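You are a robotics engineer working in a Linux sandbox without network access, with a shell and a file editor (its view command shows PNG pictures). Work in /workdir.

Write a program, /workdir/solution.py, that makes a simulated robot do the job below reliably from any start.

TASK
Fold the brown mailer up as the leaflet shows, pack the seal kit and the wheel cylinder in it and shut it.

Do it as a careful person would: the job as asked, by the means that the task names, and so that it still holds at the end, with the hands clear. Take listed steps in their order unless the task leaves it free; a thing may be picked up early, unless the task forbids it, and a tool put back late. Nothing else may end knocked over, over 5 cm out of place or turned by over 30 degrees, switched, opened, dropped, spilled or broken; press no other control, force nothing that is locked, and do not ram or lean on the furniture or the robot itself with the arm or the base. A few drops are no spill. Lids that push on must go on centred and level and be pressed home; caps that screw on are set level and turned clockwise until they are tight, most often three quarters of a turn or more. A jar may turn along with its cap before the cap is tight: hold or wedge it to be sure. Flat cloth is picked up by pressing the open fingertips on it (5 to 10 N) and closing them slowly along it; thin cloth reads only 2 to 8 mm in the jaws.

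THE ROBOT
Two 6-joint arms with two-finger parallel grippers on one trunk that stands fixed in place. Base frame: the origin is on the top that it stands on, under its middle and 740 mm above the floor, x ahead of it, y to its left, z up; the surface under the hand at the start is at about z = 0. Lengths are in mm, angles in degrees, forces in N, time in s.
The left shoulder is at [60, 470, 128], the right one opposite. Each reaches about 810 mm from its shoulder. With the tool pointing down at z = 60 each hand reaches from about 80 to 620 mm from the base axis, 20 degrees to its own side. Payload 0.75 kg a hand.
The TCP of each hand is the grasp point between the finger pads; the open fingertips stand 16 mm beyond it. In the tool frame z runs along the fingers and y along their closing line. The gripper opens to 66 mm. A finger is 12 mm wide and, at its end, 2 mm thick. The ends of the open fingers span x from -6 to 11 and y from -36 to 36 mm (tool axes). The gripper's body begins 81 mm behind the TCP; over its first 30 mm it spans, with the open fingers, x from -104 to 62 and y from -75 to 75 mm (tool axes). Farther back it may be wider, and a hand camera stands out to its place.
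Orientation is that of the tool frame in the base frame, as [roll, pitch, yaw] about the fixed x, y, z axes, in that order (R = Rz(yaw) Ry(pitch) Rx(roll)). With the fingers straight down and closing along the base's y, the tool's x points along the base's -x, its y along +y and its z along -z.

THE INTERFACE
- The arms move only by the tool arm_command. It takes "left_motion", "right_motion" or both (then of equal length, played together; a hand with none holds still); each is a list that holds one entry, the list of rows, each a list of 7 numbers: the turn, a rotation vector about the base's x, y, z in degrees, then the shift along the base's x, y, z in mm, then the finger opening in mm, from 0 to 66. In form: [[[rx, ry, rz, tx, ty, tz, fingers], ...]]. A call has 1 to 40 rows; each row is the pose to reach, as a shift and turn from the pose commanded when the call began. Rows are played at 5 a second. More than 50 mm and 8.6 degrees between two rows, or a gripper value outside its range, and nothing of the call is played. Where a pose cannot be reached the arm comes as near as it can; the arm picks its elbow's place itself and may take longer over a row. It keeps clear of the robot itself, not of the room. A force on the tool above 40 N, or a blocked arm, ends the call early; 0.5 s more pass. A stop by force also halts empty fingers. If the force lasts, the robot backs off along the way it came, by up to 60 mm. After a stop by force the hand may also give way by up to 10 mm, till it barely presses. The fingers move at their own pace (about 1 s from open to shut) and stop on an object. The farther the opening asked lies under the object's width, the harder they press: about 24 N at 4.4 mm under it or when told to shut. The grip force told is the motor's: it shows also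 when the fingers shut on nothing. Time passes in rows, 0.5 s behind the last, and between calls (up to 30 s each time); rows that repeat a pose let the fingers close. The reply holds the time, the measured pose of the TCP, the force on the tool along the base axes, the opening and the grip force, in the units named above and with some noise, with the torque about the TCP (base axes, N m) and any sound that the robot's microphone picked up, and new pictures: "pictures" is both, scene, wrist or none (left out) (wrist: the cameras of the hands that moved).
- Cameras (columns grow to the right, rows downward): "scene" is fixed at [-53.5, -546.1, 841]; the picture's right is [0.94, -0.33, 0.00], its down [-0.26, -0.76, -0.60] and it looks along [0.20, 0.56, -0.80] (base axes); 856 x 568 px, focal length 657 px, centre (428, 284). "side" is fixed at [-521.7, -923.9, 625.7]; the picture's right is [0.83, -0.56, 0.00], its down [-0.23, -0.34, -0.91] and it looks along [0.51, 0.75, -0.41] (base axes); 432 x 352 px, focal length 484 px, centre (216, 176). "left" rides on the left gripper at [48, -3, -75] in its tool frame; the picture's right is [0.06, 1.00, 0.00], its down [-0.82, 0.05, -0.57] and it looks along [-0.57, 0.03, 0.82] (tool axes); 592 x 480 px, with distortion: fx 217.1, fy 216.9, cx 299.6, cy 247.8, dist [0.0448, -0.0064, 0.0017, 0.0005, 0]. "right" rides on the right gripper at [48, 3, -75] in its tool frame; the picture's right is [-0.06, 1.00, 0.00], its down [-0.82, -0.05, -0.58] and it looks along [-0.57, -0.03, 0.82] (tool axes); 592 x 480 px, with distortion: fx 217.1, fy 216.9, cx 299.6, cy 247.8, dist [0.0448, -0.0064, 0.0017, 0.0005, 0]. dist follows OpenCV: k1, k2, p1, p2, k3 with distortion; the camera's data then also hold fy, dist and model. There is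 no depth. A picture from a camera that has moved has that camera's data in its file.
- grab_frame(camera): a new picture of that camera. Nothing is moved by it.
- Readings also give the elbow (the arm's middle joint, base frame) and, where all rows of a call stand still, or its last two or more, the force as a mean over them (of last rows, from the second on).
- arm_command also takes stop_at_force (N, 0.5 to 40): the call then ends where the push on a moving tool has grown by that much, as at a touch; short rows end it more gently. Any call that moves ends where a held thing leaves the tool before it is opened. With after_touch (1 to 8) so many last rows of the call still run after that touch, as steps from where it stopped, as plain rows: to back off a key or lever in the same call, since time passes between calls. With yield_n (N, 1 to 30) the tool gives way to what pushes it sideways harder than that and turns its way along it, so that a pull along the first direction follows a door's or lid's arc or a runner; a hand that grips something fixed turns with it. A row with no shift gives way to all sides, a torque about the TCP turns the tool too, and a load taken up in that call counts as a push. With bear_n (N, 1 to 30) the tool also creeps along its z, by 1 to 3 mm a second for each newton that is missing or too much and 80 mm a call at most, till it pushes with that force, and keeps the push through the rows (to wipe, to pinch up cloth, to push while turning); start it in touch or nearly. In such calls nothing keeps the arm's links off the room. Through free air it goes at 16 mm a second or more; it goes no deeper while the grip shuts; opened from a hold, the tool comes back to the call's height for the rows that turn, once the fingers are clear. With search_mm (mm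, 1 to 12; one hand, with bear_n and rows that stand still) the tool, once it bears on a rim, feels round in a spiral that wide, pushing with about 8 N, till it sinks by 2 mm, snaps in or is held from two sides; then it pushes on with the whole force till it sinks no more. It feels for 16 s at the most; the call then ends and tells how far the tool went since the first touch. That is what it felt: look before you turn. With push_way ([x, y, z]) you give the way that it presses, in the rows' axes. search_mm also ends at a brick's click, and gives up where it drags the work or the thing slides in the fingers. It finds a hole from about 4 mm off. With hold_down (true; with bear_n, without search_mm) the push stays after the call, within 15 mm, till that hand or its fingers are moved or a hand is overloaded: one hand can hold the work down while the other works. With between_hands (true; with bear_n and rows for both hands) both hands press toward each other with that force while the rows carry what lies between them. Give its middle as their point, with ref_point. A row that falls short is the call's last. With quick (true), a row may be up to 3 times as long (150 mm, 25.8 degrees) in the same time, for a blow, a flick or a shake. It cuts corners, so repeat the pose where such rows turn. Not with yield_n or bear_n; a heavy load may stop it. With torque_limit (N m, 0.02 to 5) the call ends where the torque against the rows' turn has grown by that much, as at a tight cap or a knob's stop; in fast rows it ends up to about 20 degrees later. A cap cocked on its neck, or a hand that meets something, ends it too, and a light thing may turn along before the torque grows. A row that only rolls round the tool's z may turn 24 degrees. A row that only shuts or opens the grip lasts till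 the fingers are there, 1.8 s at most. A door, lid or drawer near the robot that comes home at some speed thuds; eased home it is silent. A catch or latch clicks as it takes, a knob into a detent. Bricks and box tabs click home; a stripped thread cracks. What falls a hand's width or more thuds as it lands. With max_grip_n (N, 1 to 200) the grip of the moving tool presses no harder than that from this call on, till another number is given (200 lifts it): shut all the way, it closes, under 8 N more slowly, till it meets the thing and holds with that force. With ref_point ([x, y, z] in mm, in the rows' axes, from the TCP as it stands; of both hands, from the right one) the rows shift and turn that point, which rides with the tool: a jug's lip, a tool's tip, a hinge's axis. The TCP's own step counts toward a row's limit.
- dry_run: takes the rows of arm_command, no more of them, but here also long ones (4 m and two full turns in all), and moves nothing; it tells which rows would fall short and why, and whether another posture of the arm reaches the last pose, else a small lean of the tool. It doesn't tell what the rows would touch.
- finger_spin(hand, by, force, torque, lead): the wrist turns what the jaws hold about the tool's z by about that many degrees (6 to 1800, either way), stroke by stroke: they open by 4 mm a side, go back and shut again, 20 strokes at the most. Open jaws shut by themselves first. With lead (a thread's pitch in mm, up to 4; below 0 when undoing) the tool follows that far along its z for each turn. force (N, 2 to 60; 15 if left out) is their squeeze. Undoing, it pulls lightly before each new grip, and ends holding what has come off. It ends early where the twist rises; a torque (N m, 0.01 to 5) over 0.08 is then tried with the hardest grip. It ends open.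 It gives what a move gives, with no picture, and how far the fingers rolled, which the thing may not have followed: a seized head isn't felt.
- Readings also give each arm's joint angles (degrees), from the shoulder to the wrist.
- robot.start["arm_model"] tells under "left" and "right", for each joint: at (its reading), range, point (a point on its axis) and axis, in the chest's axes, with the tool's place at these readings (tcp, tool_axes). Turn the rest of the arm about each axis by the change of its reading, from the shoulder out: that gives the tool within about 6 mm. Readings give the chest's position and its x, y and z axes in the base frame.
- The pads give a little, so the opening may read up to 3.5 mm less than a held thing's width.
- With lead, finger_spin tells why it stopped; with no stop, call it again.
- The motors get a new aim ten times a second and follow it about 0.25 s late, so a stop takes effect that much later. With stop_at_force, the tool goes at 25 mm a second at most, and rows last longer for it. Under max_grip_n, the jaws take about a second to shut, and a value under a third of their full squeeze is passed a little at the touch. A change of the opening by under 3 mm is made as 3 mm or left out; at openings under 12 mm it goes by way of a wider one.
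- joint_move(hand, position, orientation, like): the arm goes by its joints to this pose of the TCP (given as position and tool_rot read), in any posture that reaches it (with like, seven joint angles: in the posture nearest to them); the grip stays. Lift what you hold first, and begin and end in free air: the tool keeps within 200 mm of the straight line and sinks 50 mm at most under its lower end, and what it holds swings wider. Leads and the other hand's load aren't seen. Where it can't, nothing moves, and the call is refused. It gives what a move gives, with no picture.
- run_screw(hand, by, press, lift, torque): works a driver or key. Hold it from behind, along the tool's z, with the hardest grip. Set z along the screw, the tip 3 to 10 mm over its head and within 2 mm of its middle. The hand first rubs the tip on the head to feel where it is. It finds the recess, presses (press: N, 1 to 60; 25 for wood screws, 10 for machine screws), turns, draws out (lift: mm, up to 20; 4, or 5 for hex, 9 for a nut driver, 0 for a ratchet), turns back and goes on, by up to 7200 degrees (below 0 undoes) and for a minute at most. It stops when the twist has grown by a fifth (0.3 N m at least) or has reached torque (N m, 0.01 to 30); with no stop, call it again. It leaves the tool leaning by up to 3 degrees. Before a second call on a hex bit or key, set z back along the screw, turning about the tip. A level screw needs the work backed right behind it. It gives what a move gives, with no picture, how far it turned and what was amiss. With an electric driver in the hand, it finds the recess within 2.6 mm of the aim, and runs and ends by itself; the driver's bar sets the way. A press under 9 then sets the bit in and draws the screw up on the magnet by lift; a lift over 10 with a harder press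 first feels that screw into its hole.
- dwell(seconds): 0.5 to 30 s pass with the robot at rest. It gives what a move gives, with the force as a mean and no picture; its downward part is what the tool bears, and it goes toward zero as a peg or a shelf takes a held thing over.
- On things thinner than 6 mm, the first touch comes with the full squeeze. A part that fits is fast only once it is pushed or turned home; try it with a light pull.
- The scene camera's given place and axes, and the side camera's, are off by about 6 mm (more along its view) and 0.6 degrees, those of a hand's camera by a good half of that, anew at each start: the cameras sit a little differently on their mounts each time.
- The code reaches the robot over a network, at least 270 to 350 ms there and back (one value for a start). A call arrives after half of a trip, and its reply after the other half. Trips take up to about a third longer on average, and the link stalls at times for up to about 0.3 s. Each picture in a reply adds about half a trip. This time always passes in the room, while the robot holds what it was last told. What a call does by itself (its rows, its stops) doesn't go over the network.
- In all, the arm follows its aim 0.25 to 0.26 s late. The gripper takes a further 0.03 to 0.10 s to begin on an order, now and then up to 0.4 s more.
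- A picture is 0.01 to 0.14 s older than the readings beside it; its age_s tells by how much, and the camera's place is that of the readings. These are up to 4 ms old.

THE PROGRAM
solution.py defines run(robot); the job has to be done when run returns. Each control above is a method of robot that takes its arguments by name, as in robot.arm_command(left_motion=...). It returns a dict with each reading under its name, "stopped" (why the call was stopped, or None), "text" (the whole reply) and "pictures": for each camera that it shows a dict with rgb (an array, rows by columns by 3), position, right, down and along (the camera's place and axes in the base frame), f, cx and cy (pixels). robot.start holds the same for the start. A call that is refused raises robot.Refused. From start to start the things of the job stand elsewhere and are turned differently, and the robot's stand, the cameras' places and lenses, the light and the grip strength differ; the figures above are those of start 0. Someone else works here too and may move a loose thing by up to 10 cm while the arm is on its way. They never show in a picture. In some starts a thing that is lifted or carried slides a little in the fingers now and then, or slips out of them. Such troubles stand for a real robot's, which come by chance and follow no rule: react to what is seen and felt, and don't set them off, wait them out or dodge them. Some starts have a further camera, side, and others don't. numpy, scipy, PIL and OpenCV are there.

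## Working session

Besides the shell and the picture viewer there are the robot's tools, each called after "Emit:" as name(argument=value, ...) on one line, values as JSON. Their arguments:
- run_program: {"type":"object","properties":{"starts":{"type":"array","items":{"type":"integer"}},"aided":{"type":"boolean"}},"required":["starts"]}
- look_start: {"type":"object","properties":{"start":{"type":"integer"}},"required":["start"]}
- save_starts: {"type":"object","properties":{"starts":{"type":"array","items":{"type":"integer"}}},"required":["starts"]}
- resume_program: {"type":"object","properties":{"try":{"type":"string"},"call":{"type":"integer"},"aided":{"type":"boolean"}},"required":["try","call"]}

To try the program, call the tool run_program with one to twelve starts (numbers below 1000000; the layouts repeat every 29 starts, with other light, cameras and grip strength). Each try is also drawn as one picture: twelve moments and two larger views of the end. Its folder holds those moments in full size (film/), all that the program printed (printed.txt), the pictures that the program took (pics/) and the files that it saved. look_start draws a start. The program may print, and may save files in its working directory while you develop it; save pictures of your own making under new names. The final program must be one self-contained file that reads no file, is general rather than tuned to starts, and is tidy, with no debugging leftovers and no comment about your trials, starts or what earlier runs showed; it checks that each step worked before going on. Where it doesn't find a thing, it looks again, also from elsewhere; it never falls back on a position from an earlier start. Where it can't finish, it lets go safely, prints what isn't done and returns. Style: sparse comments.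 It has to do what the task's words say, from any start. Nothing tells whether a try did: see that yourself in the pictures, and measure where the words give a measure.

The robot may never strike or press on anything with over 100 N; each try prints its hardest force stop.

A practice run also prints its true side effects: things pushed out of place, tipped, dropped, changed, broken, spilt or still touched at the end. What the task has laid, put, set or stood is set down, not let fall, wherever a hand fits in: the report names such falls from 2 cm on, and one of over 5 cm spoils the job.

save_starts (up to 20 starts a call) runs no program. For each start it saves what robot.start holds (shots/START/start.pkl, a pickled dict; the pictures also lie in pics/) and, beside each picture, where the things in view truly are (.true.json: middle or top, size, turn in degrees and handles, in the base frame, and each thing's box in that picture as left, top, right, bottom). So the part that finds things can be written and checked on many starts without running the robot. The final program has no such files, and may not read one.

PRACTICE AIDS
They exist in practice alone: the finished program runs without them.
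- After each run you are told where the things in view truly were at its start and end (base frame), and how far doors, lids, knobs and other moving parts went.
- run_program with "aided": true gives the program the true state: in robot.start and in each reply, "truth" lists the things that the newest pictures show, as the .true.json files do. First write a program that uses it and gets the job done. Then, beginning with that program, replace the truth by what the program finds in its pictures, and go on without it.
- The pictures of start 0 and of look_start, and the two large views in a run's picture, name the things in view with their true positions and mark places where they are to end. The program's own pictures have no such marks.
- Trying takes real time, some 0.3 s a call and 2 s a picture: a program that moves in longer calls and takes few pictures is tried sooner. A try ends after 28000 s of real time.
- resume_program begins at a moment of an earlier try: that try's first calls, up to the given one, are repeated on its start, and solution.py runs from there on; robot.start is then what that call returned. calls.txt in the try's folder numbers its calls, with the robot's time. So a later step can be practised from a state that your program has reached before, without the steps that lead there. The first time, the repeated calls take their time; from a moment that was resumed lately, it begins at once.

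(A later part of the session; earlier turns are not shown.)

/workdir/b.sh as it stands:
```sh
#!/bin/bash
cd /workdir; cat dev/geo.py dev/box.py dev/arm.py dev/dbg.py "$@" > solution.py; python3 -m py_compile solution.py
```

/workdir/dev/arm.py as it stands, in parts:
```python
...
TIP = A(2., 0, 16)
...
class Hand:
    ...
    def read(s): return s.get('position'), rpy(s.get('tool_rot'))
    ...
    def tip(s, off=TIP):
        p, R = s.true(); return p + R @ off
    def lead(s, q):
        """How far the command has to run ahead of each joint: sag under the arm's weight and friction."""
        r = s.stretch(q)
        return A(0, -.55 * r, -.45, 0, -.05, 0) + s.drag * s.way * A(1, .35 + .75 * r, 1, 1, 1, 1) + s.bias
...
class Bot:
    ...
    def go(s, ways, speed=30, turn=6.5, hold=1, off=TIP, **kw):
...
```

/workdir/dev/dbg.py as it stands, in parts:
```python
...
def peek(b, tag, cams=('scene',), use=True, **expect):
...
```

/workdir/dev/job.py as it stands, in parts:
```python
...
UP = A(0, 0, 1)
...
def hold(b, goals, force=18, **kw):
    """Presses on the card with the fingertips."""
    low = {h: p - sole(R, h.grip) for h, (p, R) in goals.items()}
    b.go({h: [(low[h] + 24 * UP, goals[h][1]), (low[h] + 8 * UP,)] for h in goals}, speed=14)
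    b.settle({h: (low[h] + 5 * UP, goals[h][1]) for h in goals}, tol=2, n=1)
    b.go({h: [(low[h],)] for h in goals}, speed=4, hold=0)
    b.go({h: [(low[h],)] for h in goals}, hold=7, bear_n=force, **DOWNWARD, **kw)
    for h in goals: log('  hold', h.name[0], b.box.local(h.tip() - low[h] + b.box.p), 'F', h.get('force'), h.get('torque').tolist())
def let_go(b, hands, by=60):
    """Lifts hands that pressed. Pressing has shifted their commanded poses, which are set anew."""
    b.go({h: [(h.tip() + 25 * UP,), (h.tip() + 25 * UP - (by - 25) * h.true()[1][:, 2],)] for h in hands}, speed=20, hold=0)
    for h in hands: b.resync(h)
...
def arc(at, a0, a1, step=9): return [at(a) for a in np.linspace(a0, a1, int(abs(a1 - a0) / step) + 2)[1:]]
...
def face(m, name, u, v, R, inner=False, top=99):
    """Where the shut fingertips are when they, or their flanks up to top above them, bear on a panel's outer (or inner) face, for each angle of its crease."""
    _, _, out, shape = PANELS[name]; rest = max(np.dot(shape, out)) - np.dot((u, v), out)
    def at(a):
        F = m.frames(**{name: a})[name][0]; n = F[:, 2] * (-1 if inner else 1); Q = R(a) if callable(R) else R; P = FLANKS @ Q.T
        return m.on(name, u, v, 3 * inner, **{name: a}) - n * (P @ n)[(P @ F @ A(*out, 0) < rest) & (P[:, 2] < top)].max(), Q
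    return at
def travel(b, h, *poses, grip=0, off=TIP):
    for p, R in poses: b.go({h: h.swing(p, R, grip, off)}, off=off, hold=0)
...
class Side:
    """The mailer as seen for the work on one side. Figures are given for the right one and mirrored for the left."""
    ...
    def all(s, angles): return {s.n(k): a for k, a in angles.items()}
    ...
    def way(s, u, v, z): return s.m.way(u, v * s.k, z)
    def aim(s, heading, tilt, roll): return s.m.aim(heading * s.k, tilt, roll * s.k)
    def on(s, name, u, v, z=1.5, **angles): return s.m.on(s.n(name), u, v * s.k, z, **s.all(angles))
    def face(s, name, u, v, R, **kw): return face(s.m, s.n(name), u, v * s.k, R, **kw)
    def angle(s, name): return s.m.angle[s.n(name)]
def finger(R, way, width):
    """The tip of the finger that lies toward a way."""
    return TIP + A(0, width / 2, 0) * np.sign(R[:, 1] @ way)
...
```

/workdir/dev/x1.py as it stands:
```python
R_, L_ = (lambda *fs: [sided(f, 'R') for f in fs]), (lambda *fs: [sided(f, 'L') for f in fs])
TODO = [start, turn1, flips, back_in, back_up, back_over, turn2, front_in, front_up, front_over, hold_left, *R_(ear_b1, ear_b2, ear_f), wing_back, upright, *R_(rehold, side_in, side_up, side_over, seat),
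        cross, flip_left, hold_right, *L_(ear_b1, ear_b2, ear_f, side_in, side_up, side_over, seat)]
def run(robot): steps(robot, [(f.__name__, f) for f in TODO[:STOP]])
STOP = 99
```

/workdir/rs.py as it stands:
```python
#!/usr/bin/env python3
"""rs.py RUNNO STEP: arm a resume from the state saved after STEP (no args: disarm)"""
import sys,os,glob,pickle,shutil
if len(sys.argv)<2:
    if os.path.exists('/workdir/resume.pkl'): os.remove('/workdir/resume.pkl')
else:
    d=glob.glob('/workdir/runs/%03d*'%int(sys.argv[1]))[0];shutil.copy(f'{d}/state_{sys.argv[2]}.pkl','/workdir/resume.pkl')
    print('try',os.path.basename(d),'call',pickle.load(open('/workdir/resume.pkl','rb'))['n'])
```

```bash
cd /workdir
cat >> dev/job.py <<'E'
def steer(b, h, way, tag=None, speed=10):
    """Goes through poses one at a time, leading by what the arm lags. The robot ends a call where the card slips from the jaws; it is then repeated."""
    lag = np.zeros(3)
    for k, (p, *rest) in enumerate(way):
        for _ in range(2):
            if not b.go({h: [(p + lag, *rest)]}, speed=speed)['stopped']: break
        lag += .7 * (p - h.tip())
        if tag: peek(b, tag[k][0], (h.name,), **tag[k][1])
    return lag
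def wing(b, s):
    m, h = b.box, s.work; Q = s.aim(90, 58, 0); lead = lambda w: Q @ (finger(Q, s.way(-1, 0, 0), w) - TIP); at = s.face('wing', 173, -119, Q); p = at(s.angle('wing') - 18)[0]
    travel(b, h, (p + s.way(0, -70, 40), Q)); b.go({h: [(p,)]}, speed=15); peek(b, 'ready', use=False)
    b.go({h: arc(at, 0, 78, 13)}, speed=12); peek(b, 'half', use=False, **s.all(dict(wing=78)))
    stages = ((80, 64), (100, 60), (120, 50), (138, 40), (154, 29)); way = [(s.on('wing', 173, -117, -2, wing=a) - lead(w), Q, w) for a, w in stages]
    lag = steer(b, h, way, [('w%d' % a, dict(use=False, **s.all(dict(wing=a)))) for a, w in stages]); p = s.on('lid', 173, -42, 3)
    b.go({h: [(p + lag, Q, 0)]}, hold=7); peek(b, 'pinch', (h.name,), use=False, **s.all(dict(wing=175)))
    b.go({h: [w for w in way[::-1]] + [(way[0][0] + s.way(-10, -50, 30),)]}, speed=14); peek(b, 'free', **s.all(dict(wing=97)))
def tuck(b):
    m, h = b.box, b.L; Q = lambda t: m.aim(0, t, -90); lead = lambda t, w: Q(t) @ (finger(Q(t), m.way(-1, 0, 0), w) - TIP)
    at = lambda lid, a, t, w, off=1.5: (m.on('tuck', 259, 28, -off, lid=lid, tuck=a) - lead(t, w), Q(t), w); k = m.angle
    p = at(k['lid'], k['tuck'], 12, 66, 24)[0]; travel(b, h, (p + m.way(0, 120, 30), Q(12)), (p + 30 * UP, Q(12)), grip=66); b.go({h: [(p,)]}); peek(b, 'ready', use=False)
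    stages = ((8, 25, 14, 66, 7), (18, 40, 18, 66, 4), (20, 60, 20, 66), (15, 80, 20, 66), (8, 100, 18, 66), (2, 120, 14, 56), (0, 140, 10, 42), (0, 158, 6, 28)); way = [at(*k) for k in stages]
    lag = steer(b, h, way, [('t%d' % k[1], dict(use=False, lid=k[0], tuck=k[1])) for k in stages])
    b.go({h: [(m.on('lid', 176, 28, 3, lid=0) + lag, Q(2), 0)]}, hold=7); peek(b, 'pinch', (h.name,), use=False, lid=0, tuck=175)
    b.go({h: way[:3:-1] + [(way[4][0] + 50 * UP,)]}, speed=14); peek(b, 'free', lid=0, tuck=97)
def swap(b):
    L, R, m = b.L, b.R, b.box; let_go(b, [R], 110); travel(b, R, (m.at(-20, -220, 170), m.aim(90, 40, 0)))
    s = Side(b, 'R'); Q = s.aim(-136, 12, 198); p = s.at(-28, 30, 3); travel(b, L, (m.at(-60, 60, 260), Q), (p + m.way(-10, 0, 80), Q), grip=66, off=finger(Q, s.way(1, 0, 0), 66)); hold(b, {L: (p, Q)}, 15); peek(b, 'held')
E
python3 - <<'E'
s=open('/workdir/dev/x1.py').read()
s=s.replace("side_over, seat)]\ndef","side_over, seat), tuck, *L_(wing), swap, *R_(wing)]\ndef")
open('/workdir/dev/x1.py','w').write(s)
E
./b.sh dev/job.py dev/x1.py; ./rs.py 72 seatL;  Q=1 OWN=1 ./mock.py 0 | cut -c1-200
```

```text
try 072_start0 call 421
ready [ -6.  93. -38.] [ 13.  59. 128.] lway:-4(finger/tuck) rbox:-1(finger/innerR)
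t25 [ -9.  88. -29.] [ 13.  59. 128.] rbox:-1(finger/innerR)
t40 [-14.  82. -22.] [ 13.  59. 128.] rbox:-10(body/tuck)
t60 [-16.  78. -18.] [ 13.  59. 128.] hh:17(block/forearm) rbox:-16(body/tuck)
t80 [-16.  77. -18.] [ 13.  59. 128.] hh:16(block/body) rbox:-10(body/tuck)
t100 [-14.  76. -21.] [ 13.  59. 128.] hh:11(block/body) rbox:-1(finger/innerR)
t120 [ -9.  76. -25.] [ 13.  59. 128.] hh:6(block/body) rbox:-1(finger/innerR)
t140 [ -6.  77. -28.] [ 13.  59. 128.] hh:2(block/body) rbox:-1(finger/innerR)
t158 [ -2.  78. -31.] [ 13.  59. 128.] hh:4(block/body) rbox:-1(finger/innerR)
pinch [  2.  80. -33.] [ 13.  59. 128.] hh:14(block/body) lbox:-2(finger/lid) rbox:-1(finger/innerR)
free [-13.  85. -24.] [ 13.  59. 128.] hh:2(block/body) rbox:-1(finger/innerR)
ready [  77.   56. -117.] [ 13.  59. 128.] rbox:-1(finger/innerR)
half [  84.   48. -117.] [ 13.  59. 128.] rbox:-1(finger/innerR)
w80 [  81.   50. -117.] [ 13.  59. 128.] rbox:-1(finger/innerR)
w100 [  83.   48. -116.] [ 13.  59. 128.] rbox:-1(finger/innerR)
w120 [  84.   46. -115.] [ 13.  59. 128.] rbox:-1(finger/innerR)
w138 [  84.   45. -114.] [ 13.  59. 128.] lbox:0(finger/tuck) rbox:-1(finger/innerR)
w154 [  84.   44. -114.] [ 13.  59. 128.] lbox:-5(finger/tuck) rbox:-1(finger/innerR)
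pinch [  83.   45. -114.] [ 13.  59. 128.] lbox:-5(finger/tuck) rbox:-1(finger/innerR)
free [  73.   58. -112.] [ 13.  59. 128.] rbox:-1(finger/innerR)
held [ 19.  51. 114.] [ 39.  48. -63.] rway:-6(finger/tuck) lway:-11(finger/tuck) lbox:-5(body/wingL)
ready [ 19.  51. 114.] [  77.   42. -101.] lbox:-5(body/wingL)
half [ 19.  51. 114.] [  86.   33. -104.] lbox:-5(body/wingL)
w80 [ 19.  51. 114.] [  81.   37. -102.] lbox:-5(body/wingL)
w100 [ 19.  51. 114.] [  81.   35. -100.] lbox:-5(body/wingL)
w120 [ 19.  51. 114.] [ 81.  34. -99.] lbox:-5(body/wingL)
w138 [ 19.  51. 114.] [ 80.  33. -97.] lbox:-5(body/wingL) rbox:0(finger/tuck)
w154 [ 19.  51. 114.] [ 79.  33. -96.] lbox:-5(body/wingL) rbox:-5(finger/tuck)
pinch [ 19.  51. 114.] [ 78.  34. -96.] lbox:-5(body/wingL) rbox:-5(finger/tuck)
free [ 19.  51. 114.] [ 76.  41. -98.] lbox:-5(body/wingL)
mock ok
left [   7.  -11.   46.  -16.   44. -119.] [ 68.  27. 136.  84. 100. 126.] maxstep [ 4.  7. 11.  6.  7.  8.]
right [  30.  -18.   76.   12.   33. -106.] [ 68.  29. 125.  86.  76. 130.] maxstep [ 4.  6.  4.  9.  3. 10.]
```

```bash
cd /workdir; ls; wc -l dev/*.py
```

```text
__pycache__
a.sh
b.sh
dev
l.sh
mock.py
pics
resume.pkl
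rs.py
runs
shots
solution.py
start0
v.py
  131 dev/arm.py
   35 dev/box.py
   12 dev/c.py
   49 dev/chk.py
   63 dev/dbg.py
   13 dev/e10.py
   72 dev/geo.py
  276 dev/job.py
   11 dev/lay.py
   71 dev/lib0.py
   72 dev/plan.py
   10 dev/tab.py
   21 dev/util.py
    5 dev/x1.py
   10 dev/x2.py
  851 total
```

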